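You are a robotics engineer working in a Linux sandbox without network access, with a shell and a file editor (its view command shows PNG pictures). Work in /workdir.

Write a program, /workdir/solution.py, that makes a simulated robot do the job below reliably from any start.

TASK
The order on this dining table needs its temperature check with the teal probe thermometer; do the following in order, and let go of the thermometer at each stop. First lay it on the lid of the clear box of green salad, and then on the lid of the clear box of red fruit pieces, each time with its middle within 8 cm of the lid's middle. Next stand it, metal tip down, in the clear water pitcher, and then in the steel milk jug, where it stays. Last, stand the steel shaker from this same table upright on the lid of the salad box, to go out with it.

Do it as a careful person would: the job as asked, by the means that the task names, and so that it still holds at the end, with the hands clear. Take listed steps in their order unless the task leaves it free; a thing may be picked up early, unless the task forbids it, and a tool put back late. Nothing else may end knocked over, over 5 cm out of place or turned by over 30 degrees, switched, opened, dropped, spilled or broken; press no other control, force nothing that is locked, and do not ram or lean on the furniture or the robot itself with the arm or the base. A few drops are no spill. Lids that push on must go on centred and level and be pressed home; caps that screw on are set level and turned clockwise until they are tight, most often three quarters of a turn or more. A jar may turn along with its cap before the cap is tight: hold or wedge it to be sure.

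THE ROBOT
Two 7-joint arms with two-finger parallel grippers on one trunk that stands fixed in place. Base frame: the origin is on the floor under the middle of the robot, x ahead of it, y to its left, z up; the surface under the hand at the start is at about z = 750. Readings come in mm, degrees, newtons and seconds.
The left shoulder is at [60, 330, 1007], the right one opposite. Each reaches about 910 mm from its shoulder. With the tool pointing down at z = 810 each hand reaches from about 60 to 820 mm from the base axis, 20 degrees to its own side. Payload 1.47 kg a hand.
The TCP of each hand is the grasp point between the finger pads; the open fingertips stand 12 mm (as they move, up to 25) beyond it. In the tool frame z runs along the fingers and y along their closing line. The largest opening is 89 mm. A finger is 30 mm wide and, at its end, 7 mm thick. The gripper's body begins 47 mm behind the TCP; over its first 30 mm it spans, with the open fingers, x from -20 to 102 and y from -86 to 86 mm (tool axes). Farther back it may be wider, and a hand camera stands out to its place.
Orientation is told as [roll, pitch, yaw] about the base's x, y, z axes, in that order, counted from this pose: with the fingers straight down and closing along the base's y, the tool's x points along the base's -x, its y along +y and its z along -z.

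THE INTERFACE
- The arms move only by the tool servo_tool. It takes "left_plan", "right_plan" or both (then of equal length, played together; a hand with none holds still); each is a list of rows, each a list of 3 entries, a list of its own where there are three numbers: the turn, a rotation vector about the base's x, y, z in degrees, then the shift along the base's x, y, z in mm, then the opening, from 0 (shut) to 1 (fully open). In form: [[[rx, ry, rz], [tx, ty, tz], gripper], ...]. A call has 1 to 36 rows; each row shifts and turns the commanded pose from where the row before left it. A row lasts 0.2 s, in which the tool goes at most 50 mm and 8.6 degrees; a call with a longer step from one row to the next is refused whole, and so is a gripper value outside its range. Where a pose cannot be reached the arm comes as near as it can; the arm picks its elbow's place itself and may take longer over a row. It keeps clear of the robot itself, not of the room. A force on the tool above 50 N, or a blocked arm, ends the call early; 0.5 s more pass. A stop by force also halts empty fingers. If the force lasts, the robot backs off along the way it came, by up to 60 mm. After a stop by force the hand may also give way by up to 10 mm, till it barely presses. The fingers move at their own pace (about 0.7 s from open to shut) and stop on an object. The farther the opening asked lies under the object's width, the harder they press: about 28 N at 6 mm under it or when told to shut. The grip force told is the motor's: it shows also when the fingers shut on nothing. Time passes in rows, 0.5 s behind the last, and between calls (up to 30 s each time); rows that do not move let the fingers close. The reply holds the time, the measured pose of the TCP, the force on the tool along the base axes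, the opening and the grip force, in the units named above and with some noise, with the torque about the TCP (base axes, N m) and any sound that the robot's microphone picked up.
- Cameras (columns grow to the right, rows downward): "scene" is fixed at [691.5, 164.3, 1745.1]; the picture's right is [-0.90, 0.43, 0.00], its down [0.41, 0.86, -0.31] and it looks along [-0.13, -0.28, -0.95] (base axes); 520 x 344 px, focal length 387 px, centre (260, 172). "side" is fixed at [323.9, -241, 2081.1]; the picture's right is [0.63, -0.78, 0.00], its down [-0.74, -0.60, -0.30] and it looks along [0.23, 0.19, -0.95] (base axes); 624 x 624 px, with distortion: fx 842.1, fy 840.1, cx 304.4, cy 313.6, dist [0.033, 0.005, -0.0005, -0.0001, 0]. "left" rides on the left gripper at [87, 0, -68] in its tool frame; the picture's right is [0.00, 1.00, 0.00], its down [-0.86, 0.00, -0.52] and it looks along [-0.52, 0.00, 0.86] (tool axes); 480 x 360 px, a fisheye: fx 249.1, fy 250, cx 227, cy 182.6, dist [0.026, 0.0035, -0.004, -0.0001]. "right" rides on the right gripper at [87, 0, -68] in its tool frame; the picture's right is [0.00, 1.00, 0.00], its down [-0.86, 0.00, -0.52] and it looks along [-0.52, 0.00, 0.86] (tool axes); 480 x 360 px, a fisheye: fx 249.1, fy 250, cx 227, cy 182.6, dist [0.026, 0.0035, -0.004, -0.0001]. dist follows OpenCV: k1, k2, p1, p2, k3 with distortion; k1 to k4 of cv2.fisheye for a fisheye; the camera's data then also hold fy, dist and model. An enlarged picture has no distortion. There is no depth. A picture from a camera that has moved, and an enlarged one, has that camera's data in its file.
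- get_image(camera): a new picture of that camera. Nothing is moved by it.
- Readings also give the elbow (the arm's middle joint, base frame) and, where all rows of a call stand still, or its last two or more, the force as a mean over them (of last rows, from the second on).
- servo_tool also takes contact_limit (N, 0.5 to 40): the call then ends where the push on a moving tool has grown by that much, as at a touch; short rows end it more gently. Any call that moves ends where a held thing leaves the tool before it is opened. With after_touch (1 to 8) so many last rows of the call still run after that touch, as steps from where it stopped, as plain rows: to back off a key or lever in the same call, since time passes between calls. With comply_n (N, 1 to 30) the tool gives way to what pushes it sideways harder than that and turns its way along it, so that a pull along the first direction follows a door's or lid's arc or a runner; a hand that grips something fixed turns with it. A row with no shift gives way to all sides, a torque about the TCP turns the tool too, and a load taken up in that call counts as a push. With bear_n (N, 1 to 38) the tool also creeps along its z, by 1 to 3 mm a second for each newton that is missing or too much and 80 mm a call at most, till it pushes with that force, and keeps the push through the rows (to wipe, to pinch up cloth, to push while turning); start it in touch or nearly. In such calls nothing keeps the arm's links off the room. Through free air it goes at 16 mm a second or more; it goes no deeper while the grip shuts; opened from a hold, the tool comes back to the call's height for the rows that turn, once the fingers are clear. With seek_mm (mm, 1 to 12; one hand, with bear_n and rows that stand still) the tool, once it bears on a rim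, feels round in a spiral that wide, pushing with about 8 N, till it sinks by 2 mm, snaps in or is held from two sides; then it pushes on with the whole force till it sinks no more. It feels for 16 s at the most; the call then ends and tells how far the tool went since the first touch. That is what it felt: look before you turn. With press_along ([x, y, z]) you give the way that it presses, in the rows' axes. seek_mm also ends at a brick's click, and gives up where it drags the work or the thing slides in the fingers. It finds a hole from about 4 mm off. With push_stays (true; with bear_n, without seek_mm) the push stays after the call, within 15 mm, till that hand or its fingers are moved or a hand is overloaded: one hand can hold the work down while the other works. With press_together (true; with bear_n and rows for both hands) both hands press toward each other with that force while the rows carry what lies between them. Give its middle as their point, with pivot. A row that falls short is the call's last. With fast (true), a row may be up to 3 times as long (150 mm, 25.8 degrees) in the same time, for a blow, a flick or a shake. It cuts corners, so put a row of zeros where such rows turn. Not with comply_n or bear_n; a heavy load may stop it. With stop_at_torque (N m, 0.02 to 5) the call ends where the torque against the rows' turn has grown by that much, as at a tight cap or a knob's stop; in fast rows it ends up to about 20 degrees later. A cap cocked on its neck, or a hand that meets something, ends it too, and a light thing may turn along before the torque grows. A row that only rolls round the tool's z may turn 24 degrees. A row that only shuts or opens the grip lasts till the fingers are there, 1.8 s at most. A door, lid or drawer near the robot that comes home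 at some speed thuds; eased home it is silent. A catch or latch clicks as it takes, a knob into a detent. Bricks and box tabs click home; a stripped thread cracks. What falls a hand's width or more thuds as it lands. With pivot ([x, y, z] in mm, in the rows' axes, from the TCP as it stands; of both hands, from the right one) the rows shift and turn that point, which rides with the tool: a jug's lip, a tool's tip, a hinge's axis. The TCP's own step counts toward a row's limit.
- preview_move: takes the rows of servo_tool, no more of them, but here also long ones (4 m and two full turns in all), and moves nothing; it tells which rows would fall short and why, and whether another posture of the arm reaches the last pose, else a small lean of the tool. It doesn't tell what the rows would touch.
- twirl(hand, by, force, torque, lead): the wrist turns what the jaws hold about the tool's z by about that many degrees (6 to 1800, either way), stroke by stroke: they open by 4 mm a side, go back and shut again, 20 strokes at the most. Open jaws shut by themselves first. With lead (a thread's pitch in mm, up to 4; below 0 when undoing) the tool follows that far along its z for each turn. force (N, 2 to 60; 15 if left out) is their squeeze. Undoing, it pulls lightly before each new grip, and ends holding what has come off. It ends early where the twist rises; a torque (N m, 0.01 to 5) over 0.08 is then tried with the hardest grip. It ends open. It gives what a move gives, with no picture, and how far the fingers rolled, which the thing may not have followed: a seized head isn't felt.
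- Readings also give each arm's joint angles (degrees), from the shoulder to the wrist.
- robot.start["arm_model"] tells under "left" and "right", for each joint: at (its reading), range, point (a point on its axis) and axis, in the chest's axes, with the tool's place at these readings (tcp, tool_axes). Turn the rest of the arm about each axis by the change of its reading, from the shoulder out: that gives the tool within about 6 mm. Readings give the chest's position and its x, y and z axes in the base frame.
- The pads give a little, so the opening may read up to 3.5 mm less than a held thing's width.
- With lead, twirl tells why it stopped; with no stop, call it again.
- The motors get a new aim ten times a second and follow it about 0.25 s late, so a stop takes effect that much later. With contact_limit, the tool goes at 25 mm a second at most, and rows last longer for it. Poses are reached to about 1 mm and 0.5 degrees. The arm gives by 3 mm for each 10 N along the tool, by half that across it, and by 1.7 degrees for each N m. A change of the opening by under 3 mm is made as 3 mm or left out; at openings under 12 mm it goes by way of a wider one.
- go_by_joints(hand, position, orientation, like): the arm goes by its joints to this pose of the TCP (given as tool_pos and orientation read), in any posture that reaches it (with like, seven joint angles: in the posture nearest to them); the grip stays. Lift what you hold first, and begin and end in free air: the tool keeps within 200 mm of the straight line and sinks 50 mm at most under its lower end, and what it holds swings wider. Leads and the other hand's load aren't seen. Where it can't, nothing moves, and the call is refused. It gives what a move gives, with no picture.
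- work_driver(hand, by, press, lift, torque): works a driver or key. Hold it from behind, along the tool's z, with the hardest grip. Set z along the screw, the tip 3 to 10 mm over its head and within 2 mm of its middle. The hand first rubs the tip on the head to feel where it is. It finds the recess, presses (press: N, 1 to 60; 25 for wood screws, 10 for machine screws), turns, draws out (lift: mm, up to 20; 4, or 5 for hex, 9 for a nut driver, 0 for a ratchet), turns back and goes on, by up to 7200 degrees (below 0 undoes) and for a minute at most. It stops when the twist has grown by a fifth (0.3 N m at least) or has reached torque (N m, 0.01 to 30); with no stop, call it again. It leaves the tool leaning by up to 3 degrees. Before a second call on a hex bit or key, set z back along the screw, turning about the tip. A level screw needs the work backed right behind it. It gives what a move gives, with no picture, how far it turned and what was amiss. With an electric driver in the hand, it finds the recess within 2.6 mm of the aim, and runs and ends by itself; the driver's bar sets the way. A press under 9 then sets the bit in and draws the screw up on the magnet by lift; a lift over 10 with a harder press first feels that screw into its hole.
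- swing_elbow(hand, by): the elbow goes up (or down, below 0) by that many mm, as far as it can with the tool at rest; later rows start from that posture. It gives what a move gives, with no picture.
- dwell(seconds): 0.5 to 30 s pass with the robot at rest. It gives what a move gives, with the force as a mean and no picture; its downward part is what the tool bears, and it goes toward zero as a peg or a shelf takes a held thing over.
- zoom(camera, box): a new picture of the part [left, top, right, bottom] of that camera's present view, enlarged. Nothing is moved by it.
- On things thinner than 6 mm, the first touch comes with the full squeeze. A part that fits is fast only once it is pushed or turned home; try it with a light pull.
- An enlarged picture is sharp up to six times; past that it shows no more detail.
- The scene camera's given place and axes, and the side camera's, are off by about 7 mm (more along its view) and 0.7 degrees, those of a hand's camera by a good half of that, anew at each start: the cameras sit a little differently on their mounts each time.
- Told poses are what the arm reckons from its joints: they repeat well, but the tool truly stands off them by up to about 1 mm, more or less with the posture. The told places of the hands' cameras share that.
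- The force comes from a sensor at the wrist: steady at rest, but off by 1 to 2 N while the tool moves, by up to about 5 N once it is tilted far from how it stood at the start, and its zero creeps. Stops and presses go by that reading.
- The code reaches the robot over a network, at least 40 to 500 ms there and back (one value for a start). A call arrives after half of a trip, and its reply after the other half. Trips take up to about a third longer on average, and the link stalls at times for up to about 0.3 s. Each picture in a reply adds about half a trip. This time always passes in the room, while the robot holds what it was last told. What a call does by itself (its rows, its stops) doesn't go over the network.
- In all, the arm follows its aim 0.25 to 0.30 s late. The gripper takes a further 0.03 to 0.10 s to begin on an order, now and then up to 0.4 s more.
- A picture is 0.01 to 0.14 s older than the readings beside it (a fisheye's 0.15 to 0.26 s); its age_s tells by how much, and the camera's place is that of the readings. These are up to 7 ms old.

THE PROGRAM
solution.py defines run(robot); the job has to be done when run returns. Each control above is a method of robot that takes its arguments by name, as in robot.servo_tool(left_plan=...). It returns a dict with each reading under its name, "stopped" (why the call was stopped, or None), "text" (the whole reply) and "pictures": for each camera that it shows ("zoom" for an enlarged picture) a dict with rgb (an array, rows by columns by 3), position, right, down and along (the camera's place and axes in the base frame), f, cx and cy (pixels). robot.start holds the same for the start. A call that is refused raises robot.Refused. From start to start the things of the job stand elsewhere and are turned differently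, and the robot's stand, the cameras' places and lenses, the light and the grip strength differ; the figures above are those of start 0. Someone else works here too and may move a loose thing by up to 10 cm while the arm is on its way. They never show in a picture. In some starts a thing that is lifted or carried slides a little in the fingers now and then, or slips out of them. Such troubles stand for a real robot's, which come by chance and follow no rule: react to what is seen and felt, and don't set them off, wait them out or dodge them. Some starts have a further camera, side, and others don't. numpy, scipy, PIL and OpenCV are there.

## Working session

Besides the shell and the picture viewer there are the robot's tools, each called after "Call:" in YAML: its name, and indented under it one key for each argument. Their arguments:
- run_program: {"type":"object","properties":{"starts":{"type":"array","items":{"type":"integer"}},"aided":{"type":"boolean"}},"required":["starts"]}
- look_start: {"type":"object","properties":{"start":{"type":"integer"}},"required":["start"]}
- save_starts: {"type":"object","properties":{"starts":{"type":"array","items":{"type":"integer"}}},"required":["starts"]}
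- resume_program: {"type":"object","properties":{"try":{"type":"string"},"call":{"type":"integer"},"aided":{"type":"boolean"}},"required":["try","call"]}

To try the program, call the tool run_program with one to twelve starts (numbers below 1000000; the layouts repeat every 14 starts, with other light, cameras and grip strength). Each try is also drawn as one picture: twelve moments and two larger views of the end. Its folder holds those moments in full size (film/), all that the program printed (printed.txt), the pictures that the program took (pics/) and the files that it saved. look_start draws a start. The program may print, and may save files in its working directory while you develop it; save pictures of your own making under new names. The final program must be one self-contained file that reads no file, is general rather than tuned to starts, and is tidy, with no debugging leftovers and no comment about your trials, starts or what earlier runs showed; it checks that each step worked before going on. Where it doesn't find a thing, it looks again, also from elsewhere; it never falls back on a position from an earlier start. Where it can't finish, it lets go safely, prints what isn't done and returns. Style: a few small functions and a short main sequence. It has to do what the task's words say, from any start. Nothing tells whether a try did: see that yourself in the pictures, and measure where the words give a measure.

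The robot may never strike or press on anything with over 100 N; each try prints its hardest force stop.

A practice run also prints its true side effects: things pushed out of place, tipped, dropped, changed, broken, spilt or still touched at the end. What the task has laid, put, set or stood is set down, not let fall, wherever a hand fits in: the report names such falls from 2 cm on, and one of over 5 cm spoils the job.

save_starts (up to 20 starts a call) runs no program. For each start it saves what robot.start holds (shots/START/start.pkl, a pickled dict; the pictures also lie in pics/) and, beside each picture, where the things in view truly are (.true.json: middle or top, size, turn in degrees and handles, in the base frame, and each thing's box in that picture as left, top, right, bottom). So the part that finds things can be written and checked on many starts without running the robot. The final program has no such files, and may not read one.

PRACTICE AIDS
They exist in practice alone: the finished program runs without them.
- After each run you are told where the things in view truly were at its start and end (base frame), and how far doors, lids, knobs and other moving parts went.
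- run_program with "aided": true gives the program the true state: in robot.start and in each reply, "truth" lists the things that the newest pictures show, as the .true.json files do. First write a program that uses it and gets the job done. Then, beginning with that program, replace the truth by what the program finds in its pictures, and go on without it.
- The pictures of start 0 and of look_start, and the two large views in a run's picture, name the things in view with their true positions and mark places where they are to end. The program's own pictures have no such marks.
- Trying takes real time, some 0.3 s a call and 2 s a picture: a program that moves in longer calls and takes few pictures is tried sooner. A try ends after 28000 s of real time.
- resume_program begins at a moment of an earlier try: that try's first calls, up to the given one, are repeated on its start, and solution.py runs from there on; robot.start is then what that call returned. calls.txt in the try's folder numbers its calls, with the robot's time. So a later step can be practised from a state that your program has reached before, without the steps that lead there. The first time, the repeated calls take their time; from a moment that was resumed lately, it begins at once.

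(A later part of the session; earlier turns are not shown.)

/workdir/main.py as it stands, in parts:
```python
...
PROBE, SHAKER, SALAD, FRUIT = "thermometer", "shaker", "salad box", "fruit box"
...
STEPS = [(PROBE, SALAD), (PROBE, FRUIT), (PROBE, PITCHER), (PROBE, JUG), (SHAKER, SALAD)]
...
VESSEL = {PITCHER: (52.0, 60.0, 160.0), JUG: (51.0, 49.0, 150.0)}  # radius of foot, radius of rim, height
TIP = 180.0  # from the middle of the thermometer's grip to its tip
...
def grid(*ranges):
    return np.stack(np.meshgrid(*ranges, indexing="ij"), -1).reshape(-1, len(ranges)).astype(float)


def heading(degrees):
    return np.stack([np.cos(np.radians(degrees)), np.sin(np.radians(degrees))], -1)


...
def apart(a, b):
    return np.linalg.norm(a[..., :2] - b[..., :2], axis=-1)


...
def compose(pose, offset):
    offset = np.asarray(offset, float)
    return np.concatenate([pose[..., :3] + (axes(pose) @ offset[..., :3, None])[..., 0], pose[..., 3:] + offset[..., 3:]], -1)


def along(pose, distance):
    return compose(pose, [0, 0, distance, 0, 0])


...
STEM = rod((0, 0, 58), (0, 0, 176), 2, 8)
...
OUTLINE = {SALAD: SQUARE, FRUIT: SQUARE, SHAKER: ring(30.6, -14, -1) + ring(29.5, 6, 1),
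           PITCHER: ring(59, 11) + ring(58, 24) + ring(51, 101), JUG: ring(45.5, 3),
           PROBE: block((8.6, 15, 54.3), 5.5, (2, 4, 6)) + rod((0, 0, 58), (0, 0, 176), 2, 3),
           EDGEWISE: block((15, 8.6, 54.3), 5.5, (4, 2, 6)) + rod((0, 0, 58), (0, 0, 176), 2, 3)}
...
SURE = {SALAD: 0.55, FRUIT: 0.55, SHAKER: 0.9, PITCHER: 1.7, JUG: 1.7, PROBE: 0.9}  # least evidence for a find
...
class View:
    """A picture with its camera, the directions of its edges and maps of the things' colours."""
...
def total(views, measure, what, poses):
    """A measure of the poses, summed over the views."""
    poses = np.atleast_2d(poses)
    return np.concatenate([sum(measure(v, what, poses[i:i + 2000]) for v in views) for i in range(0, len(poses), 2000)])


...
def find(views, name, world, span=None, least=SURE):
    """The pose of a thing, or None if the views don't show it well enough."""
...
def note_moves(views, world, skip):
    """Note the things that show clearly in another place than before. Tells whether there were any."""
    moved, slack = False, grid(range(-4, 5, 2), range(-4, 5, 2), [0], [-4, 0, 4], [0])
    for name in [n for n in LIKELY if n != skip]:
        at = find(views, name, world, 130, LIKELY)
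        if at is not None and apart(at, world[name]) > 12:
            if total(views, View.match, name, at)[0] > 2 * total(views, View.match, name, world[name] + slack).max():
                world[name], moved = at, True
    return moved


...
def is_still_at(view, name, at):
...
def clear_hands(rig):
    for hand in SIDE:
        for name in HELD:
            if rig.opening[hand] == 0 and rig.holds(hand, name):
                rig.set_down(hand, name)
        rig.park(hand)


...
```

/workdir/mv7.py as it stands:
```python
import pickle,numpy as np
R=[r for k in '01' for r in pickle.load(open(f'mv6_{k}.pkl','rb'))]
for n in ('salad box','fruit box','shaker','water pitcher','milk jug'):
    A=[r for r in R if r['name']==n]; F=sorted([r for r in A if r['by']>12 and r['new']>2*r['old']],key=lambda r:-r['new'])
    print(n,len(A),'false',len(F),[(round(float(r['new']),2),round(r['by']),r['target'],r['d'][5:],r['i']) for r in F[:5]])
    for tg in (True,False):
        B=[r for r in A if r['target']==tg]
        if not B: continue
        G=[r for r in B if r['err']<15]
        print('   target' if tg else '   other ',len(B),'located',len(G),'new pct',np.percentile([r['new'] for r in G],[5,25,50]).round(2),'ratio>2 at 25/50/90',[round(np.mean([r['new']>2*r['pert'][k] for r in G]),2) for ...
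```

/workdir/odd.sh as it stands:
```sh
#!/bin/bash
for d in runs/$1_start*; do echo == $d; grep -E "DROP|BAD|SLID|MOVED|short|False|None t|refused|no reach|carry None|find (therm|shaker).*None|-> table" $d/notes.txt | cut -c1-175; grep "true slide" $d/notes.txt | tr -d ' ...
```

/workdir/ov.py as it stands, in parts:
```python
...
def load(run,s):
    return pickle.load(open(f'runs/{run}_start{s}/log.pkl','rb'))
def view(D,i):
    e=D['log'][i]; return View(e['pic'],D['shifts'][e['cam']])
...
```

Call:
run_program:
  starts: [55,57,58,59,60,61,62,63,64,65,66,67]
  aided: true

```text
start 55: the program ran to its end; ended at 291 s after 153 calls; force stops 0; side effects: none; picture: runs/014_start55/film.png
truly, at the start (base frame, mm): probe thermometer middle [312.0, -4.0, 760.0], turned -85.0 degrees; salad box middle [603.0, 82.0, 780.0], turned 132.0 degrees; fruit box middle [446.0, 31.0, 780.0], turned -108.0 degrees; water pitcher top [490.0, -300.0, 754.0], turned -100.0 degrees; oregano shaker middle [390.0, 230.0, 815.0], turned 0.0 degrees; water pitcher middle [490.0, -329.0, 830.0], turned 0.0 degrees; milk jug middle [755.0, -101.0, 825.0], turned -5.0 degrees
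truly, at the end (base frame, mm): probe thermometer middle [749.0, -71.0, 859.0], turned -168.0 degrees; salad box middle [603.0, 82.0, 780.0], turned 132.0 degrees; fruit box middle [446.0, 31.0, 780.0], turned -108.0 degrees; water pitcher top [490.0, -300.0, 754.0], turned -100.0 degrees; oregano shaker middle [604.0, 79.0, 875.0], turned -20.0 degrees; water pitcher middle [490.0, -329.0, 830.0], turned 0.0 degrees

start 57: the program ran to its end; ended at 353 s after 148 calls; force stops 0; side effects: none; picture: runs/014_start57/film.png
truly, at the start (base frame, mm): probe thermometer middle [428.0, -186.0, 760.0], turned -176.0 degrees; salad box middle [810.0, 47.0, 780.0], turned -125.0 degrees; fruit box middle [384.0, 50.0, 780.0], turned 0.0 degrees; water pitcher top [540.0, -300.0, 754.0], turned -100.0 degrees; oregano shaker middle [440.0, 230.0, 815.0], turned 0.0 degrees; water pitcher middle [540.0, -329.0, 830.0], turned 0.0 degrees; milk jug middle [652.0, 49.0, 825.0], turned 4.0 degrees
truly, at the end (base frame, mm): probe thermometer middle [644.0, 72.0, 859.0], turned -139.0 degrees; salad box middle [810.0, 47.0, 780.0], turned -125.0 degrees; fruit box middle [384.0, 50.0, 780.0], turned 0.0 degrees; water pitcher top [540.0, -300.0, 754.0], turned -100.0 degrees; oregano shaker middle [813.0, 46.0, 875.0], turned -80.0 degrees; water pitcher middle [540.0, -329.0, 830.0], turned 0.0 degrees

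start 58: the program ran to its end; ended at 307 s after 154 calls; force stops 0; side effects: none; picture: runs/014_start58/film.png
truly, at the start (base frame, mm): probe thermometer middle [408.0, -43.0, 760.0], turned -6.0 degrees; salad box middle [572.0, 67.0, 780.0], turned 68.0 degrees; fruit box middle [380.0, 123.0, 780.0], turned -56.0 degrees; water pitcher top [540.0, -200.0, 754.0], turned -100.0 degrees; oregano shaker middle [440.0, 330.0, 815.0], turned 0.0 degrees; water pitcher middle [540.0, -229.0, 830.0], turned 0.0 degrees; milk jug middle [778.0, 134.0, 825.0], turned 60.0 degrees
truly, at the end (base frame, mm): probe thermometer middle [744.0, 147.0, 859.0], turned 176.0 degrees; salad box middle [572.0, 67.0, 780.0], turned 68.0 degrees; fruit box middle [380.0, 123.0, 780.0], turned -56.0 degrees; oregano shaker middle [573.0, 66.0, 875.0], turned -20.0 degrees; water pitcher middle [540.0, -228.0, 830.0], turned 1.0 degrees

start 59: the program ran to its end; ended at 295 s after 149 calls; force stops 0; side effects: none; picture: runs/014_start59/film.png
truly, at the start (base frame, mm): probe thermometer middle [315.0, -222.0, 760.0], turned 95.0 degrees; salad box middle [748.0, 107.0, 780.0], turned 48.0 degrees; fruit box middle [417.0, 84.0, 780.0], turned 115.0 degrees; water pitcher top [490.0, -250.0, 754.0], turned -100.0 degrees; oregano shaker middle [390.0, 280.0, 815.0], turned 0.0 degrees; water pitcher middle [490.0, -279.0, 830.0], turned 0.0 degrees; milk jug middle [657.0, -163.0, 825.0], turned -1.0 degrees
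truly, at the end (base frame, mm): probe thermometer middle [651.0, -129.0, 859.0], turned 140.0 degrees; salad box middle [748.0, 107.0, 780.0], turned 48.0 degrees; fruit box middle [417.0, 84.0, 780.0], turned 115.0 degrees; oregano shaker middle [747.0, 107.0, 875.0], turned -110.0 degrees; water pitcher middle [490.0, -279.0, 830.0], turned 0.0 degrees

start 60: the program ran to its end; ended at 298 s after 148 calls; force stops 0; side effects: none; picture: runs/014_start60/film.png
truly, at the start (base frame, mm): probe thermometer middle [378.0, -152.0, 760.0], turned -111.0 degrees; salad box middle [676.0, 75.0, 780.0], turned -155.0 degrees; fruit box middle [534.0, 20.0, 780.0], turned 88.0 degrees; water pitcher top [540.0, -300.0, 754.0], turned -100.0 degrees; oregano shaker middle [440.0, 230.0, 815.0], turned 0.0 degrees; water pitcher middle [540.0, -329.0, 830.0], turned 0.0 degrees; milk jug middle [750.0, -171.0, 825.0], turned 65.0 degrees
truly, at the end (base frame, mm): probe thermometer middle [715.0, -157.0, 859.0], turned -178.0 degrees; salad box middle [676.0, 75.0, 780.0], turned -155.0 degrees; fruit box middle [534.0, 20.0, 780.0], turned 88.0 degrees; water pitcher top [540.0, -300.0, 754.0], turned -100.0 degrees; oregano shaker middle [679.0, 76.0, 875.0], turned -5.0 degrees; water pitcher middle [540.0, -329.0, 830.0], turned 0.0 degrees

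start 61: the program ran to its end; ended at 314 s after 166 calls; force stops 0; side effects: none; picture: runs/014_start61/film.png
truly, at the start (base frame, mm): probe thermometer middle [464.0, -211.0, 760.0], turned 0.0 degrees; salad box middle [512.0, -32.0, 780.0], turned -122.0 degrees; fruit box middle [358.0, 105.0, 780.0], turned 178.0 degrees; water pitcher top [540.0, -300.0, 754.0], turned -100.0 degrees; oregano shaker middle [440.0, 230.0, 815.0], turned 0.0 degrees; water pitcher middle [540.0, -329.0, 830.0], turned 0.0 degrees
truly, at the end (base frame, mm): probe thermometer middle [818.0, -119.0, 859.0], turned -172.0 degrees; salad box middle [512.0, -32.0, 780.0], turned -122.0 degrees; fruit box middle [358.0, 105.0, 780.0], turned 178.0 degrees; oregano shaker middle [517.0, -30.0, 875.0], turned -33.0 degrees; water pitcher middle [540.0, -329.0, 830.0], turned 0.0 degrees

start 62: the program ran to its end; ended at 297 s after 148 calls; force stops 0; side effects: none; picture: runs/014_start62/film.png
truly, at the start (base frame, mm): probe thermometer middle [410.0, -175.0, 760.0], turned 92.0 degrees; salad box middle [687.0, 56.0, 780.0], turned 117.0 degrees; fruit box middle [375.0, 42.0, 780.0], turned -139.0 degrees; oregano shaker middle [440.0, 230.0, 815.0], turned 0.0 degrees; water pitcher middle [540.0, -329.0, 830.0], turned 0.0 degrees; milk jug middle [730.0, -216.0, 825.0], turned -6.0 degrees
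truly, at the end (base frame, mm): probe thermometer middle [725.0, -185.0, 859.0], turned 171.0 degrees; salad box middle [687.0, 56.0, 780.0], turned 117.0 degrees; fruit box middle [375.0, 42.0, 780.0], turned -139.0 degrees; water pitcher top [540.0, -300.0, 754.0], turned -100.0 degrees; oregano shaker middle [684.0, 53.0, 875.0], turned -32.0 degrees; water pitcher middle [540.0, -329.0, 830.0], turned 0.0 degrees

start 63: the program ran to its end; ended at 319 s after 153 calls; force stops 0; side effects: none; picture: runs/014_start63/film.png
truly, at the start (base frame, mm): probe thermometer middle [460.0, -42.0, 760.0], turned -85.0 degrees; salad box middle [661.0, 113.0, 780.0], turned 103.0 degrees; fruit box middle [350.0, 112.0, 780.0], turned -102.0 degrees; oregano shaker middle [390.0, 280.0, 815.0], turned 0.0 degrees; water pitcher middle [490.0, -279.0, 830.0], turned 0.0 degrees; milk jug middle [598.0, -83.0, 825.0], turned 11.0 degrees
truly, at the end (base frame, mm): probe thermometer middle [585.0, -49.0, 859.0], turned 151.0 degrees; salad box middle [661.0, 113.0, 780.0], turned 103.0 degrees; fruit box middle [350.0, 112.0, 780.0], turned -102.0 degrees; oregano shaker middle [660.0, 112.0, 875.0], turned -20.0 degrees; water pitcher middle [490.0, -278.0, 830.0], turned 0.0 degrees

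start 64: the program ran to its end; ended at 310 s after 154 calls; force stops 0; side effects: none; picture: runs/014_start64/film.png
truly, at the start (base frame, mm): probe thermometer middle [492.0, -8.0, 760.0], turned 5.0 degrees; salad box middle [587.0, 184.0, 780.0], turned 138.0 degrees; fruit box middle [402.0, 164.0, 780.0], turned 118.0 degrees; oregano shaker middle [390.0, 330.0, 815.0], turned 0.0 degrees; water pitcher middle [490.0, -229.0, 830.0], turned 0.0 degrees; milk jug middle [731.0, -11.0, 825.0], turned 120.0 degrees
truly, at the end (base frame, mm): probe thermometer middle [699.0, -21.0, 859.0], turned 151.0 degrees; salad box middle [587.0, 184.0, 780.0], turned 138.0 degrees; fruit box middle [402.0, 164.0, 780.0], turned 118.0 degrees; oregano shaker middle [594.0, 178.0, 875.0], turned -21.0 degrees; water pitcher middle [490.0, -229.0, 830.0], turned 0.0 degrees

start 65: the program ran to its end; ended at 414 s after 171 calls; force stops 0; side effects: none; picture: runs/014_start65/film.png
truly, at the start (base frame, mm): probe thermometer middle [410.0, -54.0, 760.0], turned 15.0 degrees; salad box middle [631.0, 166.0, 780.0], turned 131.0 degrees; fruit box middle [365.0, 172.0, 780.0], turned 62.0 degrees; water pitcher top [540.0, -200.0, 754.0], turned -100.0 degrees; oregano shaker middle [440.0, 330.0, 815.0], turned 0.0 degrees; water pitcher middle [540.0, -229.0, 830.0], turned 0.0 degrees; milk jug middle [693.0, -65.0, 825.0], turned -11.0 degrees
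truly, at the end (base frame, mm): probe thermometer middle [691.0, -32.0, 859.0], turned 150.0 degrees; salad box middle [631.0, 166.0, 780.0], turned 131.0 degrees; fruit box middle [365.0, 172.0, 780.0], turned 62.0 degrees; oregano shaker middle [635.0, 162.0, 875.0], turned -20.0 degrees; water pitcher middle [540.0, -229.0, 830.0], turned 0.0 degrees

start 66: the program ran to its end; ended at 373 s after 187 calls; force stops 0; side effects: none; picture: runs/014_start66/film.png
truly, at the start (base frame, mm): probe thermometer middle [404.0, -125.0, 760.0], turned 103.0 degrees; salad box middle [563.0, 66.0, 780.0], turned -89.0 degrees; fruit box middle [374.0, 91.0, 780.0], turned 66.0 degrees; water pitcher top [540.0, -300.0, 754.0], turned -100.0 degrees; oregano shaker middle [440.0, 230.0, 815.0], turned 0.0 degrees; water pitcher middle [540.0, -329.0, 830.0], turned 0.0 degrees
truly, at the end (base frame, mm): probe thermometer middle [734.0, -145.0, 859.0], turned 180.0 degrees; salad box middle [563.0, 66.0, 780.0], turned -89.0 degrees; fruit box middle [374.0, 91.0, 780.0], turned 66.0 degrees; oregano shaker middle [565.0, 68.0, 875.0], turned -20.0 degrees; water pitcher middle [540.0, -328.0, 830.0], turned 0.0 degrees

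start 67: the program ran to its end; ended at 337 s after 164 calls; force stops 0; side effects: none; picture: runs/014_start67/film.png
truly, at the start (base frame, mm): probe thermometer middle [481.0, -76.0, 760.0], turned -180.0 degrees; salad box middle [726.0, 67.0, 780.0], turned -10.0 degrees; fruit box middle [393.0, 81.0, 780.0], turned 125.0 degrees; water pitcher top [540.0, -300.0, 754.0], turned -100.0 degrees; oregano shaker middle [440.0, 230.0, 815.0], turned 0.0 degrees; water pitcher middle [540.0, -329.0, 830.0], turned 0.0 degrees
truly, at the end (base frame, mm): probe thermometer middle [822.0, -93.0, 859.0], turned 177.0 degrees; salad box middle [726.0, 67.0, 780.0], turned -10.0 degrees; fruit box middle [393.0, 81.0, 780.0], turned 125.0 degrees; water pitcher top [540.0, -300.0, 754.0], turned -100.0 degrees; oregano shaker middle [723.0, 70.0, 875.0], turned 56.0 degrees; water pitcher middle [540.0, -329.0, 830.0], turned 0.0 degrees
```

```bash
cd /workdir; ./odd.sh 014; cat > stops.py <<'EOF'
import sys,glob,re
from ov import *
for d in sorted(glob.glob(f'runs/{sys.argv[1]}_start*')):
    D=pickle.load(open(d+'/log.pkl','rb')); L=open(d+'/notes.txt').read().split('\n'); out=[]; k=0
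    for a,b in zip(L,L[1:]):
        if b.startswith('  placed True') and k<5:
            i=eval(re.search(r'\[[0-9, ]+\]',a).group())[-1]; T=D['log'][i]['true']; n,t=STEPS[k]; k+=1; at=T[n]
            if t in VESSEL: out.append('%s tip off %.0f z %.0f tilt %.0f'%(t[:5],apart(along(at,TIP),T[t]),along(at,TIP)[2],at[4]))
            else: out.append('%s %.0f z %.0f'%(t[:5],apart(along(at,62.5) if n==PROBE else at,T[t]),at[2]))
    print(d[5:],' | '.join(out))
EOF
python3 stops.py 014
```

```text
== runs/014_start55
    find thermometer [57, 58, 59] [720.4, -85.3, 915.2, -8.9, 27.1] ev [0.46, 0.17, 0.89] err [-0.8, -7.8, 0.6, -22.1, -0.0] BAD (5.6s)
== runs/014_start57
    refused {'hand': 'left', 'position': [327.92313831985587, -192.64044524849882, 1100.0], 'orientation': [0.0, 30.000000000000018, -176.64275077709124], 'like': [62.85879090
== runs/014_start58
    move right short by [0.1, -0.4, -6.3, 0.1, -0.1] stopped in row 19 (right hand): the force on the tool changed by as much as was asked; the commanded pose now  31.9 t 186.
== runs/014_start59
== runs/014_start60
== runs/014_start61
    MOVED salad box [513.2, -30.9, 810.0, 58.0, 0.0] -> [488.5, -61.6, 810.0, 54.8, 0.0] true [512.0, -32.0, 810.0, -122.0, 0.0] (4.0s)
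  pick False width 54.0 (27.8s)
    MOVED salad box [488.5, -61.6, 810.0, 54.8, 0.0] -> [516.9, -32.0, 810.0, 57.9, 0.0] true [512.0, -32.0, 810.0, -122.0, 0.0] (1.3s)
    find thermometer [66, 67, 68] [788.6, -120.3, 916.1, -7.1, 26.5] ev [0.29, 0.19, 0.78] err [-0.8, 2.4, 1.7, -14.5, -1.0] BAD (4.9s)
== runs/014_start62
== runs/014_start63
== runs/014_start64
== runs/014_start65
    move right short by [0.1, -0.7, -3.4, -0.0, 0.1] stopped in row 10 (right hand): the force on the tool changed by as much as was asked; the commanded pose now  54.1 t 71.3
  pick False width 54.1 (76.4s)
== runs/014_start66
    move left short by [-0.3, -1.5, -14.6, -0.2, -0.1] stopped in row 9 (left hand): the force on the tool changed by as much as was asked; the commanded pose now li 54.0 t 59
  pick False width 54.0 (65.3s)
    move right short by [0.1, -0.8, -1.0, 0.2, -0.3] stopped in row 4 (right hand): the held thing left the tool; the commanded pose is now the measured one 0.0 t 207.3
  pick False width 53.6 (75.9s)
    true slide -3.6 -0.7 4.1 0.7 -6.6
== runs/014_start67
    move left short by [5.2, 0.5, -14.9, 0.1, -0.1] stopped in row 11 (left hand): the force on the tool changed by as much as was asked; the commanded pose now l 54.0 t 61.7
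  pick False width 54.0 (75.1s)
    move right short by [-0.5, 1.1, -2.5, 0.0, -0.4] stopped in row 19 (right hand): the force on the tool changed by as much as was asked; the commanded pose now  32.0 t 269.
014_start55 salad 40 z 820 | fruit 41 z 820 | water tip off 45 z 755 tilt 29 | milk  tip off 46 z 754 tilt 27 | salad 3 z 919
014_start57 salad 45 z 820 | fruit 44 z 820 | water tip off 46 z 755 tilt 30 | milk  tip off 46 z 755 tilt 28 | salad 3 z 919
014_start58 salad 43 z 820 | fruit 37 z 820 | water tip off 46 z 755 tilt 30 | milk  tip off 45 z 755 tilt 27 | salad 1 z 919
014_start59 salad 42 z 820 | fruit 46 z 820 | water tip off 46 z 755 tilt 30 | milk  tip off 46 z 755 tilt 28 | salad 1 z 919
014_start60 salad 41 z 820 | fruit 39 z 820 | water tip off 45 z 755 tilt 30 | milk  tip off 45 z 755 tilt 27 | salad 3 z 919
014_start61 salad 42 z 820 | fruit 40 z 820 | water tip off 45 z 755 tilt 30 | milk  tip off 45 z 755 tilt 28 | salad 5 z 919
014_start62 salad 42 z 820 | fruit 41 z 820 | water tip off 45 z 755 tilt 29 | milk  tip off 46 z 755 tilt 28 | salad 4 z 919
014_start63 salad 42 z 820 | fruit 49 z 820 | water tip off 45 z 755 tilt 30 | milk  tip off 44 z 755 tilt 27 | salad 1 z 919
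014_start64 salad 43 z 820 | fruit 38 z 820 | water tip off 47 z 755 tilt 30 | milk  tip off 47 z 755 tilt 28 | salad 9 z 919
014_start65 salad 43 z 820 | fruit 43 z 820 | water tip off 45 z 755 tilt 29 | milk  tip off 46 z 755 tilt 28 | salad 6 z 919
014_start66 salad 43 z 820 | fruit 43 z 820 | water tip off 45 z 756 tilt 29 | milk  tip off 45 z 755 tilt 27 | salad 3 z 919
014_start67 salad 40 z 820 | fruit 44 z 820 | water tip off 45 z 755 tilt 30 | milk  tip off 47 z 755 tilt 28 | salad 4 z 919
```

```bash
cd /workdir; grep -B5 -A7 MOVED runs/014_start61/notes.txt | cut -c1-190; for s in 65 66 67; do echo == $s; sed -n 6,16p runs/014_start$s/notes.txt | cut -c1-200; done
```

```text
  lower True off [1.1, 0.0, 0.3, 0.3, 0.4] (19.5s)
    find thermometer [14, 15, 16] [533.5, -32.4, 820.0, 170.0, 90.0] ev [1.49, 1.28, 0.93] err [1.0, 1.7, 0.0, 0.2, 0.0] (5.2s)
  placed True (0.0s)
thermometer -> fruit box: ('left', [541.9, -33.8, 839.5, -10.0, 10.0], [-11.8, -0.0, 17.8, 0.0, -100.0]) t=96 (37.0s)
    find thermometer [17, 18, 19] [533.2, -33.1, 820.0, 170.2, 90.0] ev [1.57, 1.25, 0.0] err [0.7, 0.9, 0.0, 0.3, 0.0] (9.9s)
    MOVED salad box [513.2, -30.9, 810.0, 58.0, 0.0] -> [488.5, -61.6, 810.0, 54.8, 0.0] true [512.0, -32.0, 810.0, -122.0, 0.0] (4.0s)
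  pick False width 54.0 (27.8s)
    find thermometer [20, 21, 22] [533.4, -33.3, 820.0, 170.2, 90.0] ev [1.59, 1.23, 0.0] err [0.8, 0.7, 0.0, 0.3, 0.0] (8.8s)
thermometer -> fruit box: ('left', [522.8, -31.4, 838.5, -9.8, 5.0], [9.0, 0.0, 19.4, 0.0, -95.0]) t=100 (23.8s)
    find thermometer [23, 24, 25] [533.4, -32.6, 820.0, 170.3, 90.0] ev [1.57, 1.31, 0.0] err [0.9, 1.5, 0.0, 0.4, 0.0] (6.6s)
    still True [26] (0.0s)
  pick True width 32.0 (52.0s)
  carry [365.9, 83.1, 820.0, 280.0, -90.0] width 32.0 (13.6s)
    MOVED salad box [488.5, -61.6, 810.0, 54.8, 0.0] -> [516.9, -32.0, 810.0, 57.9, 0.0] true [512.0, -32.0, 810.0, -122.0, 0.0] (1.3s)
  carry [365.9, 83.1, 820.0, 280.0, -90.0] width 32.0 (8.3s)
    true slide [-0.7, 0.4, -0.1, 0.4, 0.1]
  lower True off [0.1, -0.5, 0.9, -0.1, 0.2] (17.3s)
    find thermometer [33, 34, 35] [366.7, 83.8, 820.0, 100.2, 90.0] ev [1.61, 0.9, 0.26] err [1.5, 0.5, 0.0, 0.8, 0.0] (8.6s)
  placed True (0.0s)
thermometer -> water pitcher: ('right', [375.3, 36.4, 840.1, 100.2, 50.0], [15.6, 0.0, 49.9, 0.0, 40.0]) t=167 (42.5s)
    find thermometer [36, 37, 38] [366.3, 84.0, 820.0, 100.0, 90.0] ev [1.13, 1.34, 1.45] err [1.1, 0.7, 0.0, 0.6, 0.0] (4.6s)
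== 65
    find thermometer [0, 2, 4, 1, 3, 5] [472.7, -36.5, 760.0, 195.5, 90.0] ev [1.08, 0.27, 1.27, 1.24, 1.23, 0.82] err [2.5, 0.8, 0.0, -0.0, 0.0] (13.0s)
thermometer -> salad box: ('right', [444.5, -44.3, 781.4, 15.5, 25.0], [17.5, -0.0, 31.7, 0.0, -115.0]) t=50 (21.4s)
    find thermometer [7, 8, 9] [471.3, -37.6, 760.0, 195.4, 90.0] ev [1.24, 1.72, 1.22] err [1.0, -0.3, 0.0, -0.1, 0.0] (4.7s)
    move right short by [0.1, -0.7, -3.4, -0.0, 0.1] stopped in row 10 (right hand): the force on the tool changed by as much as was asked; the commanded pose now  54.1 t 71.3
  pick False width 54.1 (76.4s)
    find thermometer [10, 11, 12] [545.7, -51.5, 760.0, 194.6, 90.0] ev [1.18, 1.4, 1.28] err [0.2, -0.3, 0.0, -0.1, 0.0] (13.6s)
thermometer -> salad box: ('right', [495.1, -64.7, 781.4, 14.6, 25.0], [38.4, -0.0, 41.5, 0.0, -115.0]) t=94 (44.2s)
    find thermometer [13, 14, 15] [546.0, -51.1, 760.0, 193.8, 90.0] ev [1.18, 1.6, 1.22] err [0.5, 0.1, 0.0, -0.9, 0.0] (4.5s)
    still True [16] (0.0s)
  pick True width 32.0 (72.9s)
  carry [649.8, 175.9, 820.0, 400.0, -90.0] width 32.0 (15.5s)
== 66
    find thermometer [0, 2, 4, 1, 3, 5] [392.2, -63.8, 760.0, 283.6, 90.0] ev [1.41, 0.25, 0.93, 1.62, 1.25, 1.17] err [3.1, 0.5, 0.0, -0.2, 0.0] (19.2s)
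thermometer -> salad box: ('left', [394.2, -72.1, 779.5, -76.4, 10.0], [-11.8, 0.0, 17.8, 0.0, 80.0]) t=42 (23.6s)
    find thermometer [7, 8, 9] [390.8, -64.6, 760.0, 283.6, 90.0] ev [1.57, 1.48, 0.57] err [1.8, -0.3, 0.0, -0.3, 0.0] (4.9s)
    move left short by [-0.3, -1.5, -14.6, -0.2, -0.1] stopped in row 9 (left hand): the force on the tool changed by as much as was asked; the commanded pose now li 54.0 t 59.6
  pick False width 54.0 (65.3s)
    find thermometer [10, 11, 12] [363.2, -124.8, 760.0, 283.4, 90.0] ev [1.49, 1.31, 0.35] err [0.9, -0.6, 0.0, -0.2, 0.0] (5.3s)
thermometer -> salad box: ('left', [365.0, -132.3, 780.4, -76.6, 15.0], [-12.7, 0.0, 17.7, 0.0, 75.0]) t=81 (40.8s)
    find thermometer [13, 14, 15] [363.4, -124.1, 760.0, 283.9, 90.0] ev [1.41, 1.32, 0.73] err [1.1, 0.2, 0.0, 0.3, 0.0] (12.6s)
    still True [16] (0.1s)
  pick True width 32.0 (73.3s)
  carry [547.8, 77.8, 820.0, 330.0, 90.0] width 32.0 (16.9s)
== 67
    find thermometer [0, 2, 4, 1, 3, 5] [420.2, -76.8, 760.0, 1.5, 90.0] ev [1.24, 0.01, 0.58, 1.59, 1.33, 1.55] err [1.7, 0.1, 0.0, 0.7, 0.0] (18.3s)
thermometer -> salad box: ('left', [464.9, -75.6, 781.0, 1.5, 20.0], [-49.2, -0.0, 4.4, 0.0, 70.0]) t=44 (23.8s)
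    find thermometer [7, 8, 9] [419.0, -75.0, 760.0, 0.7, 90.0] ev [1.67, 1.45, 0.34] err [0.5, 1.9, 0.0, -0.2, 0.0] (13.9s)
    move left short by [5.2, 0.5, -14.9, 0.1, -0.1] stopped in row 11 (left hand): the force on the tool changed by as much as was asked; the commanded pose now l 54.0 t 61.7
  pick False width 54.0 (75.1s)
    find thermometer [10, 11, 12] [452.5, -113.2, 760.0, 0.1, 90.0] ev [1.34, 1.27, 0.26] err [0.0, 1.8, 0.0, 0.1, 0.0] (4.9s)
thermometer -> salad box: ('left', [460.2, -113.2, 780.4, 0.1, 15.0], [-12.7, 0.0, 17.7, 0.0, 75.0]) t=81 (36.2s)
    find thermometer [13, 14, 15] [452.2, -113.6, 760.0, 0.4, 90.0] ev [1.45, 1.31, 0.43] err [-0.3, 1.4, 0.0, 0.4, 0.0] (5.1s)
    still True [16] (0.1s)
  pick True width 32.0 (69.2s)
  carry [704.0, 77.6, 820.0, 340.0, 90.0] width 32.0 (19.9s)
```

```bash
cd /workdir; cat > mv8.py <<'EOF'
import sys,glob,main
from ov import *
Z={k:0 for k in SURE}
runs=[d for p in ('014','011','013') for d in sorted(glob.glob(f'runs/{p}_start*')) if not d.endswith('013_start55')][int(sys.argv[1])::2]
rng=np.random.default_rng(0); slack=grid(range(-4, 5, 2), range(-4, 5, 2), [0], [-4, 0, 4], [0]); out=[]
for d in runs:
    D=pickle.load(open(d+'/log.pkl','rb')); L=D['log']; n=0
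    for i in range(7,len(L)-2):
        if [e['cam'] for e in L[i:i+3]]!=['left','right','scene'] or n>22: continue
        n+=1; V=[view(D,j) for j in range(i,i+3)]
        world=[c for c in D['calls'] if c['f']=='find' and c['ids'][0]<=7][-1]['world']
        for name in (SALAD,FRUIT):
            T=L[i+2]['true'].get(name)
            if T is None or apart(T,world[name])>10: continue
            at=find(V,name,world,130,Z)
            if at is None: continue
            sc=lambda w: (total(V,View.match,name,w+slack).max(),total(V,View.edge_match,OUTLINE[name],w+slack).max())
            out.append(dict(d=d,i=i,name=name,new=sc(at),err=apart(at,T),by=apart(at,world[name]),old=sc(world[name]),
                 pert=[sc(world[name]+[*(m*heading(rng.uniform(0,360))),0,0,0]) for m in (25,50,90)]))
pickle.dump(out,open(f'mv8_{sys.argv[1]}.pkl','wb'))
EOF
(python3 mv8.py 0 & python3 mv8.py 1; wait)
cat > mv9.py <<'EOF'
import pickle,numpy as np
R=[r for k in '01' for r in pickle.load(open(f'mv8_{k}.pkl','rb'))]
for n in ('salad box','fruit box'):
    A=[r for r in R if r['name']==n]; F=sorted([r for r in A if r['by']>12 and r['new'][0]>1.5*r['old'][0]],key=lambda r:-r['new'][0])
    print(n,len(A)); [print('  ',r['d'][5:],r['i'],round(r['by']),np.round(r['new'],2),np.round(r['old'],2)) for r in F[:8]]
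    G=[r for r in A if r['err']<15 and r['new'][0]>0.17]
    for k in range(3): print('  edge ratio pct',np.percentile([r['new'][1]/max(r['pert'][k][1],0.01) for r in G],[1,5,25]).round(2))
EOF
python3 mv9.py
```

```text
salad box 571
   014_start61 17 39 [0.2  0.63] [0.09 1.14]
   011_start33 17 39 [0.2  0.74] [0.12 1.29]
   014_start61 20 39 [0.2  0.64] [0.09 1.14]
   014_start61 23 39 [0.19 0.67] [0.09 1.44]
   014_start62 54 14 [0.14 1.57] [0.06 1.79]
   014_start60 11 14 [0.13 0.7 ] [0.08 1.24]
   013_start54 31 17 [0.13 0.75] [0.08 1.13]
   011_start21 75 13 [0.12 1.9 ] [0.06 1.74]
  edge ratio pct [1.29 1.71 2.26]
  edge ratio pct [2.25 2.88 4.52]
  edge ratio pct [3.02 4.2  8.47]
fruit box 571
   013_start54 35 23 [0.58 0.71] [0.3  0.66]
   013_start54 38 26 [0.45 0.72] [0.2  1.04]
   014_start63 24 17 [0.33 1.61] [0.18 1.81]
   014_start55 47 25 [0.3  0.71] [0.18 0.73]
   011_start38 17 15 [0.25 0.56] [0.16 0.98]
  edge ratio pct [1.27 1.5  2.04]
  edge ratio pct [1.59 2.43 3.84]
  edge ratio pct [2.22 3.6  7.28]
```

```bash
cd /workdir; sed -i "s/r\['new'\]>2\*r\['old'\]\]/r['new']>1.3*r['old']]/" mv7.py; python3 mv7.py | grep false | tail -3; python3 - <<'E'
s=open('main.py').read()
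def rep(a,b):
    global s
    assert s.count(a)==1,a
    s=s.replace(a,b)
rep('''            if total(views, View.match, name, at)[0] > 2 * total(views, View.match, name, world[name] + slack).max():
''','''            new, old = (total(views, View.edge_match, OUTLINE[name], pose + slack).max() for pose in (at, world[name]))
            if new > 1.6 * old:
''')
open('main.py','w').write(s)
E
cat > mv10.py <<'EOF'
import sys,glob,main
from ov import *
runs=[d for p in ('014','013') for d in sorted(glob.glob(f'runs/{p}_start*'))][int(sys.argv[1])::2]
for d in runs:
    D=pickle.load(open(d+'/log.pkl','rb')); L=D['log']; n=0
    for i in range(7,len(L)-2):
        if [e['cam'] for e in L[i:i+3]]!=['left','right','scene'] or n>22: continue
        n+=1; V=[view(D,j) for j in range(i,i+3)]
        w0=[c for c in D['calls'] if c['f']=='find' and c['ids'][0]<=7][-1]['world']; w=dict(w0)
        late=any(c['f']=='find' and c['name']==SHAKER and 7<=c['ids'][0]<=i for c in D['calls'])
        if note_moves(V,w,SHAKER if late else PROBE): print(d,i,[(k,round(apart(w[k],w0[k])),round(apart(w[k],L[i+2]['true'][k]))) for k in w if w[k] is not w0[k]],flush=True)
EOF
(python3 mv10.py 0 & python3 mv10.py 1; wait)
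```

```text
shaker 461 false 36 [(0.77, 93, False, '011_start40', 17), (0.7, 93, False, '011_start40', 11), (0.66, 89, False, '011_start35', 11), (0.62, 89, False, '011_start35', 17), (0.6, 91, False, '013_start49', 38)]
water pitcher 562 false 4 [(0.75, 27, False, '010_start21', 60), (0.64, 16, False, '010_start21', 63), (0.53, 117, False, '011_start22', 27), (0.48, 80, False, '011_start35', 27)]
milk jug 562 false 0 []
runs/013_start55 18 [('fruit box', 90, 2)]
runs/013_start55 21 [('fruit box', 88, 5)]
runs/013_start55 24 [('fruit box', 89, 4)]
runs/013_start55 27 [('fruit box', 85, 9)]
runs/013_start55 30 [('fruit box', 93, 6)]
runs/013_start55 33 [('fruit box', 95, 4)]
runs/013_start55 36 [('fruit box', 90, 8)]
runs/013_start55 39 [('fruit box', 89, 9)]
runs/013_start55 42 [('fruit box', 88, 11)]
runs/013_start55 45 [('fruit box', 83, 9)]
runs/013_start55 48 [('fruit box', 85, 7)]
runs/013_start55 51 [('fruit box', 83, 9)]
runs/013_start55 54 [('fruit box', 88, 11)]
runs/013_start55 57 [('fruit box', 87, 11)]
runs/013_start55 60 [('fruit box', 78, 14)]
runs/013_start55 63 [('fruit box', 90, 7)]
runs/013_start55 66 [('fruit box', 86, 7)]
runs/013_start55 69 [('fruit box', 74, 18)]
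runs/013_start55 72 [('fruit box', 74, 17)]
runs/013_start55 75 [('fruit box', 84, 10)]
```

```bash
cd /workdir; python3 -m pyflakes main.py 2>&1 | head; awk 'length>130' main.py; wc main.py; sed -n 225,338p main.py; sed -n 632,845p main.py
```

```text
python3.13: No module named pyflakes
        return total(views, View.match, shape, compose(pose, holds)) + total(views, View.edge_match, STEM, compose(pose, holds)) / 2
  842  5503 40076 main.py
def total(views, measure, what, poses):
    """A measure of the poses, summed over the views."""
    poses = np.atleast_2d(poses)
    return np.concatenate([sum(measure(v, what, poses[i:i + 2000]) for v in views) for i in range(0, len(poses), 2000)])


def climb(score, spread, rounds=14, count=200):
    """The offset with the best score, found by drawing ever closer samples."""
    random = np.random.default_rng(0)
    mean, steps = np.zeros(len(spread)), np.diag(spread)
    for _ in range(rounds):
        tries = mean + random.standard_normal((count, len(steps))) @ steps
        best = tries[np.argsort(-score(tries))[:count // 10]]
        mean, steps = best.mean(0), (best - mean) / np.sqrt(len(best))
    return mean


def camera_shift(view, score, step):
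    """How far a camera sits off its told place. score rates shifts of what it sees."""
    rate = lambda shifts: score(np.pad(-shifts @ view.frame, ((0, 0), (0, 2))))
    shifts = step * grid(range(-13, 14), range(-13, 14), range(-18, 19, 2))
    start = shifts[np.argmax(rate(shifts))]
    return start + climb(lambda d: rate(start + d), [step, step, 2 * step])


def hand_camera_shift(pictures):
    """From the open fingers, which stay dark in the brightest of several pictures. The hand stands at pose zero."""
    ahead, right = unit(np.array([-0.5175, 0, -0.8557])), np.array([0, -1.0, 0])
    view = View(dict(pictures[0], rgb=np.max([p["rgb"] for p in pictures], 0), position=np.array([86.5, 0, 68]),
                     right=right, down=np.cross(ahead, right), along=ahead))
    return camera_shift(view, lambda moves: view.edge_match(FINGERS, moves), 1.0)


def scene_camera_shift(picture, world):
    view = View(picture)
    return camera_shift(view, lambda moves: sum(view.match(name, at + moves) for name, at in world.items()), 3.5)


def guesses(name, world, span):
    """The poses in which a thing might rest: anywhere on the table, or within span of where it was."""
    step = 5 if name in (PITCHER, JUG, SHAKER) else 10
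    xs, ys = range(230, 1020, step), range(-470, 471, step)
    near, tops = range(-50, 51, step), {n: at * [1, 1, 1, 0, 0] for n, at in world.items()}
    if name == PROBE:
        on_rim, vessels = grid(near, near, [REST[name]], range(0, 180, 20), [90]), [v for v in VESSEL if v in world]
        poses = np.vstack([grid(xs, ys, [TABLE + 10, TABLE + 40, LID + 10], range(0, 180, 20), [90])] +
                          [tops[v] + on_rim for v in vessels] + [spots(PROBE, v, world[v], 3)[:36] for v in vessels])
    elif name == SHAKER:
        on_lid, boxes = grid(near, near, [REST[name]], [0], [0]), [b for b in (SALAD, FRUIT) if b in world]
        poses = np.vstack([grid(xs, ys, [TABLE + REST[name]], [0], [0])] + [tops[b] + on_lid for b in boxes])
    else:
        poses = grid(xs, ys, *(([TABLE + VESSEL[name][2]], [0]) if name in VESSEL else ([LID], [0, 30, 60])), [0])
        for other in set(world) - {name, PROBE, SHAKER}:
            poses = poses[apart(poses, world[other]) > 90]
    return poses[apart(poses, world[name]) < span] if span else poses


def grounded(pose):
    """A tilted thermometer's pose at the height where its lower end is on the table."""
    low = np.minimum(along(pose, TIP)[..., 2:3] - 5, along(pose, -50)[..., 2:3] - 10)
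    return pose + (TABLE - low) * [0, 0, 1, 0, 0]


def refine(views, shape, pose, spread, settle=np.asarray):
    return settle(compose(pose, climb(lambda d: total(views, View.match, shape, settle(compose(pose, d))), spread)))


def fit_lying(views, shape, guess):
    """A thermometer near the guess: flat on the table, a lid or a rim, or leaning with one end on the table."""
    flat = refine(views, shape, raised(guess, REST[shape] - REST[PROBE]), [0, 5, 6, 10, 0])
    ends = [refine(views, shape, flat + [0, 0, 0, turn, 0], [0, 3, 3, 3, 0]) for turn in (0, 180)]
    flat = ends[np.argmax(total(views, View.stem_match, shape, ends))]
    leaning = refine(views, shape, flat, [8, 2, 4, 2, 10])
    level, tilted = total(views, View.match, shape, [flat, leaning])
    if abs(leaning[4] - 90) > 9 and abs(leaning - grounded(leaning))[2] < 12 and tilted > 1.3 * level:
        return leaning
    support = guess[2] - REST[PROBE] if guess[2] > LID else TABLE
    return refine(views, shape, raised(flat, support + REST[shape] - flat[2]), [0, 2, 2, 1, 0])


def fit(views, shape, guess):
    """The pose near the guess that suits the views best."""
    if shape in VESSEL:
        turned = refine(views, shape, guess, [3, 3, 0, 0, 0]) + grid([0], [0], [0], range(0, 360, 2), [0])
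        return turned[np.argmax(total(views, View.edge_match, HANDLE, turned))]
    if shape not in SHAPES[PROBE]:
        return refine(views, shape, guess, [6, 6, 0, 0 if shape == SHAKER else 15, 0])
    if stands(guess):
        return refine(views, shape, refine(views, shape, guess, [4, 6, 0, 8, 2], grounded), [2, 2, 0, 2, 1], grounded)
    return fit_lying(views, shape, guess)


def find(views, name, world, span=None, least=SURE):
    """The pose of a thing, or None if the views don't show it well enough."""
    poses, best, evidence = guesses(name, world, span), None, least[name]
    if name in COLOURED:
        colour = total(views, View.colour_match, name, poses)
        poses = poses[np.argsort(colour)[-2000:]]
    scores = np.max([total(views, View.match, shape, poses) for shape in SHAPES[name]], 0)
    for _ in range(4):
        guess = poses[np.argmax(scores)]
        scores[np.linalg.norm((poses - guess) * [1, 1, 1, 0, 1], axis=1) < 25] = -1
        for shape in SHAPES[name]:
            pose = fit(views, shape, guess)
            score = total(views, View.match, shape, pose)[0]
            if score > evidence:
                best, evidence = pose, score
    return best


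# ---------------------------------------------------------------- planning

def fingertip(width):
    """How far the fingers reach past the grasp point at this opening."""

def survey(rig, world, wanted):
    """Look over the table and note where the things are; look again from elsewhere if a wanted one doesn't show."""
    for lookouts in LOOKOUTS:
        pictures = {hand: [] for hand in SIDE}
        for pose in lookouts:
            for hand in SIDE:
                rig.fly(hand, mirrored(hand, pose))
            for hand in SIDE:
                pictures[hand].append(rig.picture(hand))
        rig.shifts = rig.shifts or {hand: hand_camera_shift(pictures[hand]) for hand in SIDE}
        views = [View(picture, rig.shifts[hand]) for hand in SIDE for picture in pictures[hand]]
        for name in SHAPES:
            at = find(views, name, world)
            if at is not None:
                world[name], wanted = at, wanted - {name}
        if not wanted:
            rig.shifts["scene"] = scene_camera_shift(rig.picture("scene"), world)
            return
    raise Trouble("I can't find the " + " and the ".join(sorted(wanted)))


def note_moves(views, world, skip):
    """Note the things that show clearly in another place than before. Tells whether there were any."""
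    moved, slack = False, grid(range(-4, 5, 2), range(-4, 5, 2), [0], [-4, 0, 4], [0])
    for name in [n for n in LIKELY if n != skip]:
        at = find(views, name, world, 130, LIKELY)
        if at is not None and apart(at, world[name]) > 12:
            new, old = (total(views, View.edge_match, OUTLINE[name], pose + slack).max() for pose in (at, world[name]))
            if new > 1.6 * old:
                world[name], moved = at, True
    return moved


def seek(rig, world, name):
    """Find a thing anew: from where the hands are, or else by a survey."""
    views = rig.look()
    note_moves(views, world, name)
    at = find(views, name, world)
    if at is None:
        survey(rig, world, {name})
    else:
        world[name] = at


def go_to_grasp(rig, world, name, target, spent):
    """Bring a hand over the thing for the best grasp that is within reach and unlike the spent ones."""
    for hand, grip, hold in plans(world, name, target):
        if len(spent) > 30 or any(hand == h and np.abs(grip - g).max() < 9 for h, g in spent):
            continue
        rig.park("left" if hand == "right" else "right")
        above, ready, _ = approach(hand, grip)
        lifted = grip + clear_shift(name, world[name])
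        if (rig.is_at(hand, ready, 25) or rig.fly(hand, above)) and rig.reaches(hand, ready, grip, lifted):
            return hand, grip, hold
        spent.append((hand, grip))
    return None


def is_still_at(view, name, at):
    for shape in SHAPES[name]:
        offset = climb(lambda d: view.edge_match(OUTLINE[shape], compose(at, d)), [2, 2, 2, 0, 0])
        now = compose(at, offset)[None]
        if np.linalg.norm(offset) < 8 and view.edge_match(OUTLINE[shape], now) > 0.6 and view.colour_match(shape, now) > 0.15:
            return True
    return False


def pick_up(rig, world, name, hand, grip, hold):
    """Take the thing, looking on the way whether it is still there. Tells whether the hand has it."""
    rig.jaws(hand, OPEN[name])
    if not rig.move(hand, along(grip, -90), touch=6):
        rig.back_off(hand)
        return False
    views = rig.look()
    planned, seen = compose(grip, hold), find(views, name, world, 150)
    if note_moves(views, world, name) or seen is None or np.linalg.norm((seen - planned)[:3]) > 12:
        return False
    world[name], seen = seen, flipped(seen) if planned[4] < 0 else seen.copy()
    seen[3] = planned[3] if name == SHAKER else wrap(seen[3], planned[3])
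    if np.abs(seen - planned)[3:].max() > 10:
        return False
    grip = holding(seen, hold)
    if rig.move(hand, along(grip, -60), grip, touch=5) and is_still_at(rig.view(hand), name, seen):
        rig.jaws(hand, 0)
        if rig.holds(hand, name):
            rig.move(hand, grip + clear_shift(name, seen), step=15)
        if rig.holds(hand, name):
            return True
    rig.let_go(hand, name)
    return False


def carry(rig, world, hand, name, hold, goals):
    """Carry the thing to just over the first of the goals that the arm can reach, and return that goal."""
    for goal in goals:
        end = unwound(hand, holding(goal, hold))
        way = carry_way(world, hand, name, hold, rig.pose(hand), end + clear_shift(name, goal))
        if way and (rig.reaches(hand, *way, end) or rig.raise_elbow(hand) and rig.reaches(hand, *way, end)):
            return goal if rig.holds(hand, name) and rig.move(hand, *way) else None
    return None


def lower(rig, hand, name, hold, goal):
    """Lower the thing till it touches. Tells whether that was at the goal; if not, it is lifted again."""
    end = holding(goal, hold)
    hover = end + clear_shift(name, goal)
    rig.move(hand, hover, end + 9 * unit(hover - end), touch=4)
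    if rig.holds(hand, name) and rig.pose(hand)[2] < end[2] + SLIDE:
        rig.move(hand, end, raised(end, -12), step=1.5, touch=3)
        if rig.state["stopped"] and rig.holds(hand, name):
            return True
    rig.move(hand, hover, touch=15)
    return False


def seen_hold(rig, views, hand, hold):
    """How the thermometer sits in the hand: as it was taken, unless it has clearly slid."""
    pose, shape = rig.pose(hand), PROBE if rig.state[hand + "_width"] > 26 else EDGEWISE

    def score(holds):
        return total(views, View.match, shape, compose(pose, holds)) + total(views, View.edge_match, STEM, compose(pose, holds)) / 2

    holds = hold + grid(range(-32, 33, 4), [0], range(-16, 37, 4), [0], range(-28, 29, 4))
    same, slid = (start + climb(lambda d: score(start + d) - 0.006 * (d * d).sum(1), [2, 1, 2, 1, 2])
                  for start in (hold, holds[np.argmax(score(holds))]))
    return slid if score(slid) > 1.15 * score(same) else hold


def put_down(rig, world, name, target, hand, grip, hold):
    """Set the held thing down at the target, or failing that where it was. Tells whether it was left at the target."""
    origin, missed = compose(grip, hold), []
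    for back in [False] * 6 + [True] * 2:
        goals, scores = placings(world, hand, name, target, hold)
        goals = [goals[k] for k in np.argsort(-scores) if np.isfinite(scores[k])]
        goals = [g for g in goals if all(abs(wrap(g[3] - m[3])) > 25 for m in missed)][:12:2]
        goal = carry(rig, world, hand, name, hold, [origin] if back else goals)
        if goal is not None and not back and target != ASIDE:
            views, taken = rig.look(), hold
            hold = seen_hold(rig, views, hand, hold) if target in VESSEL else hold
            if note_moves(views, world, name) or np.abs(hold - taken).max() > 3:
                continue
        if goal is not None:
            if lower(rig, hand, name, hold, goal):
                world[name] = flipped(goal) if goal[4] < 0 else goal
                rig.let_go(hand, name)
                return not back
            missed.append(goal)
        rig.state = rig.robot.dwell(seconds=1.5)
        if not rig.holds(hand, name):
            rig.let_go(hand, name)
            return False
    rig.set_down(hand, name)
    return False


def transfer(rig, world, name, target):
    """Put a thing at the target. If no grasp leads there, it is first left where it can be taken in a better way."""
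    spent, dead_ends = [], 0
    for attempt in range(1, 16):
        for stop in [target] + [PITCHER] * (target == JUG) + [ASIDE]:
            plan = go_to_grasp(rig, world, name, stop, spent)
            if plan:
                break
        if plan:
            put = pick_up(rig, world, name, *plan) and put_down(rig, world, name, stop, *plan)
            seek(rig, world, name)
            if put and is_placed(world, name, target):
                return
            spent.append(plan[:2])
        else:
            spent, dead_ends = [], dead_ends + 1
        if dead_ends > 2:
            raise Trouble(f"I can't get hold of the {name} where it is")
        if not plan or attempt % 4 == 0:
            survey(rig, world, {name})
    raise Trouble(f"the {name} doesn't stay at the {target}")


def confirm(rig, world, name, target):
    """See with the hands clear that a thing is still at its target, and put it back if it isn't."""
    for hand in SIDE:
        rig.park(hand)
    seek(rig, world, name)
    if not is_placed(world, name, target):
        transfer(rig, world, name, target)


def clear_hands(rig):
    for hand in SIDE:
        for name in HELD:
            if rig.opening[hand] == 0 and rig.holds(hand, name):
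                rig.set_down(hand, name)
        rig.park(hand)


def run(robot):
    rig, world = Rig(robot), {}
    left = STEPS
    try:
        survey(rig, world, set(SHAPES))
        for done, (name, target) in enumerate(STEPS):
            left = STEPS[done:]
            transfer(rig, world, name, target)
        for name, target in STEPS[-2:]:
            left = [(name, target)]
            confirm(rig, world, name, target)
    except (Trouble, robot.Refused) as trouble:
        print(f"Stopped: {trouble}. Not done: " + ", ".join(f"{name} to the {target}" for name, target in left))
    finally:
        clear_hands(rig)
```

```bash
cd /workdir; python3 - <<'E'
s=open('main.py').read()
def rep(a,b):
    global s
    assert s.count(a)==1,a
    s=s.replace(a,b)
rep('''        return total(views, View.match, shape, compose(pose, holds)) + total(views, View.edge_match, STEM, compose(pose, holds)) / 2
''','''        poses = compose(pose, holds)
        return total(views, View.match, shape, poses) + total(views, View.edge_match, STEM, poses) / 2
''')
rep('''def is_still_at(view, name, at):
''','''def is_still_at(view, name, at):
    """Whether the hand's own camera shows the thing where it is about to be gripped."""
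''')
rep('''def clear_hands(rig):
''','''def clear_hands(rig):
    """Set down whatever is still held and bring both hands away from the table."""
''')
open('main.py','w').write(s)
import ast,re
t=ast.parse(s); names=[n.name for n in ast.walk(t) if isinstance(n,ast.FunctionDef)]+[x.id for n in t.body if isinstance(n,ast.Assign) for tg in n.targets for x in ast.walk(tg) if isinstance(x,ast.Name)]
print([n for n in names if len(re.findall(r'\b'+n+r'\b',s))<2])
E
cp main.py solution.py; cp main.py main_v15.py; python3 -c "import solution"; grep -nE "open\(|truth|pickle|start [0-9]" solution.py
```

```text
['run']
```

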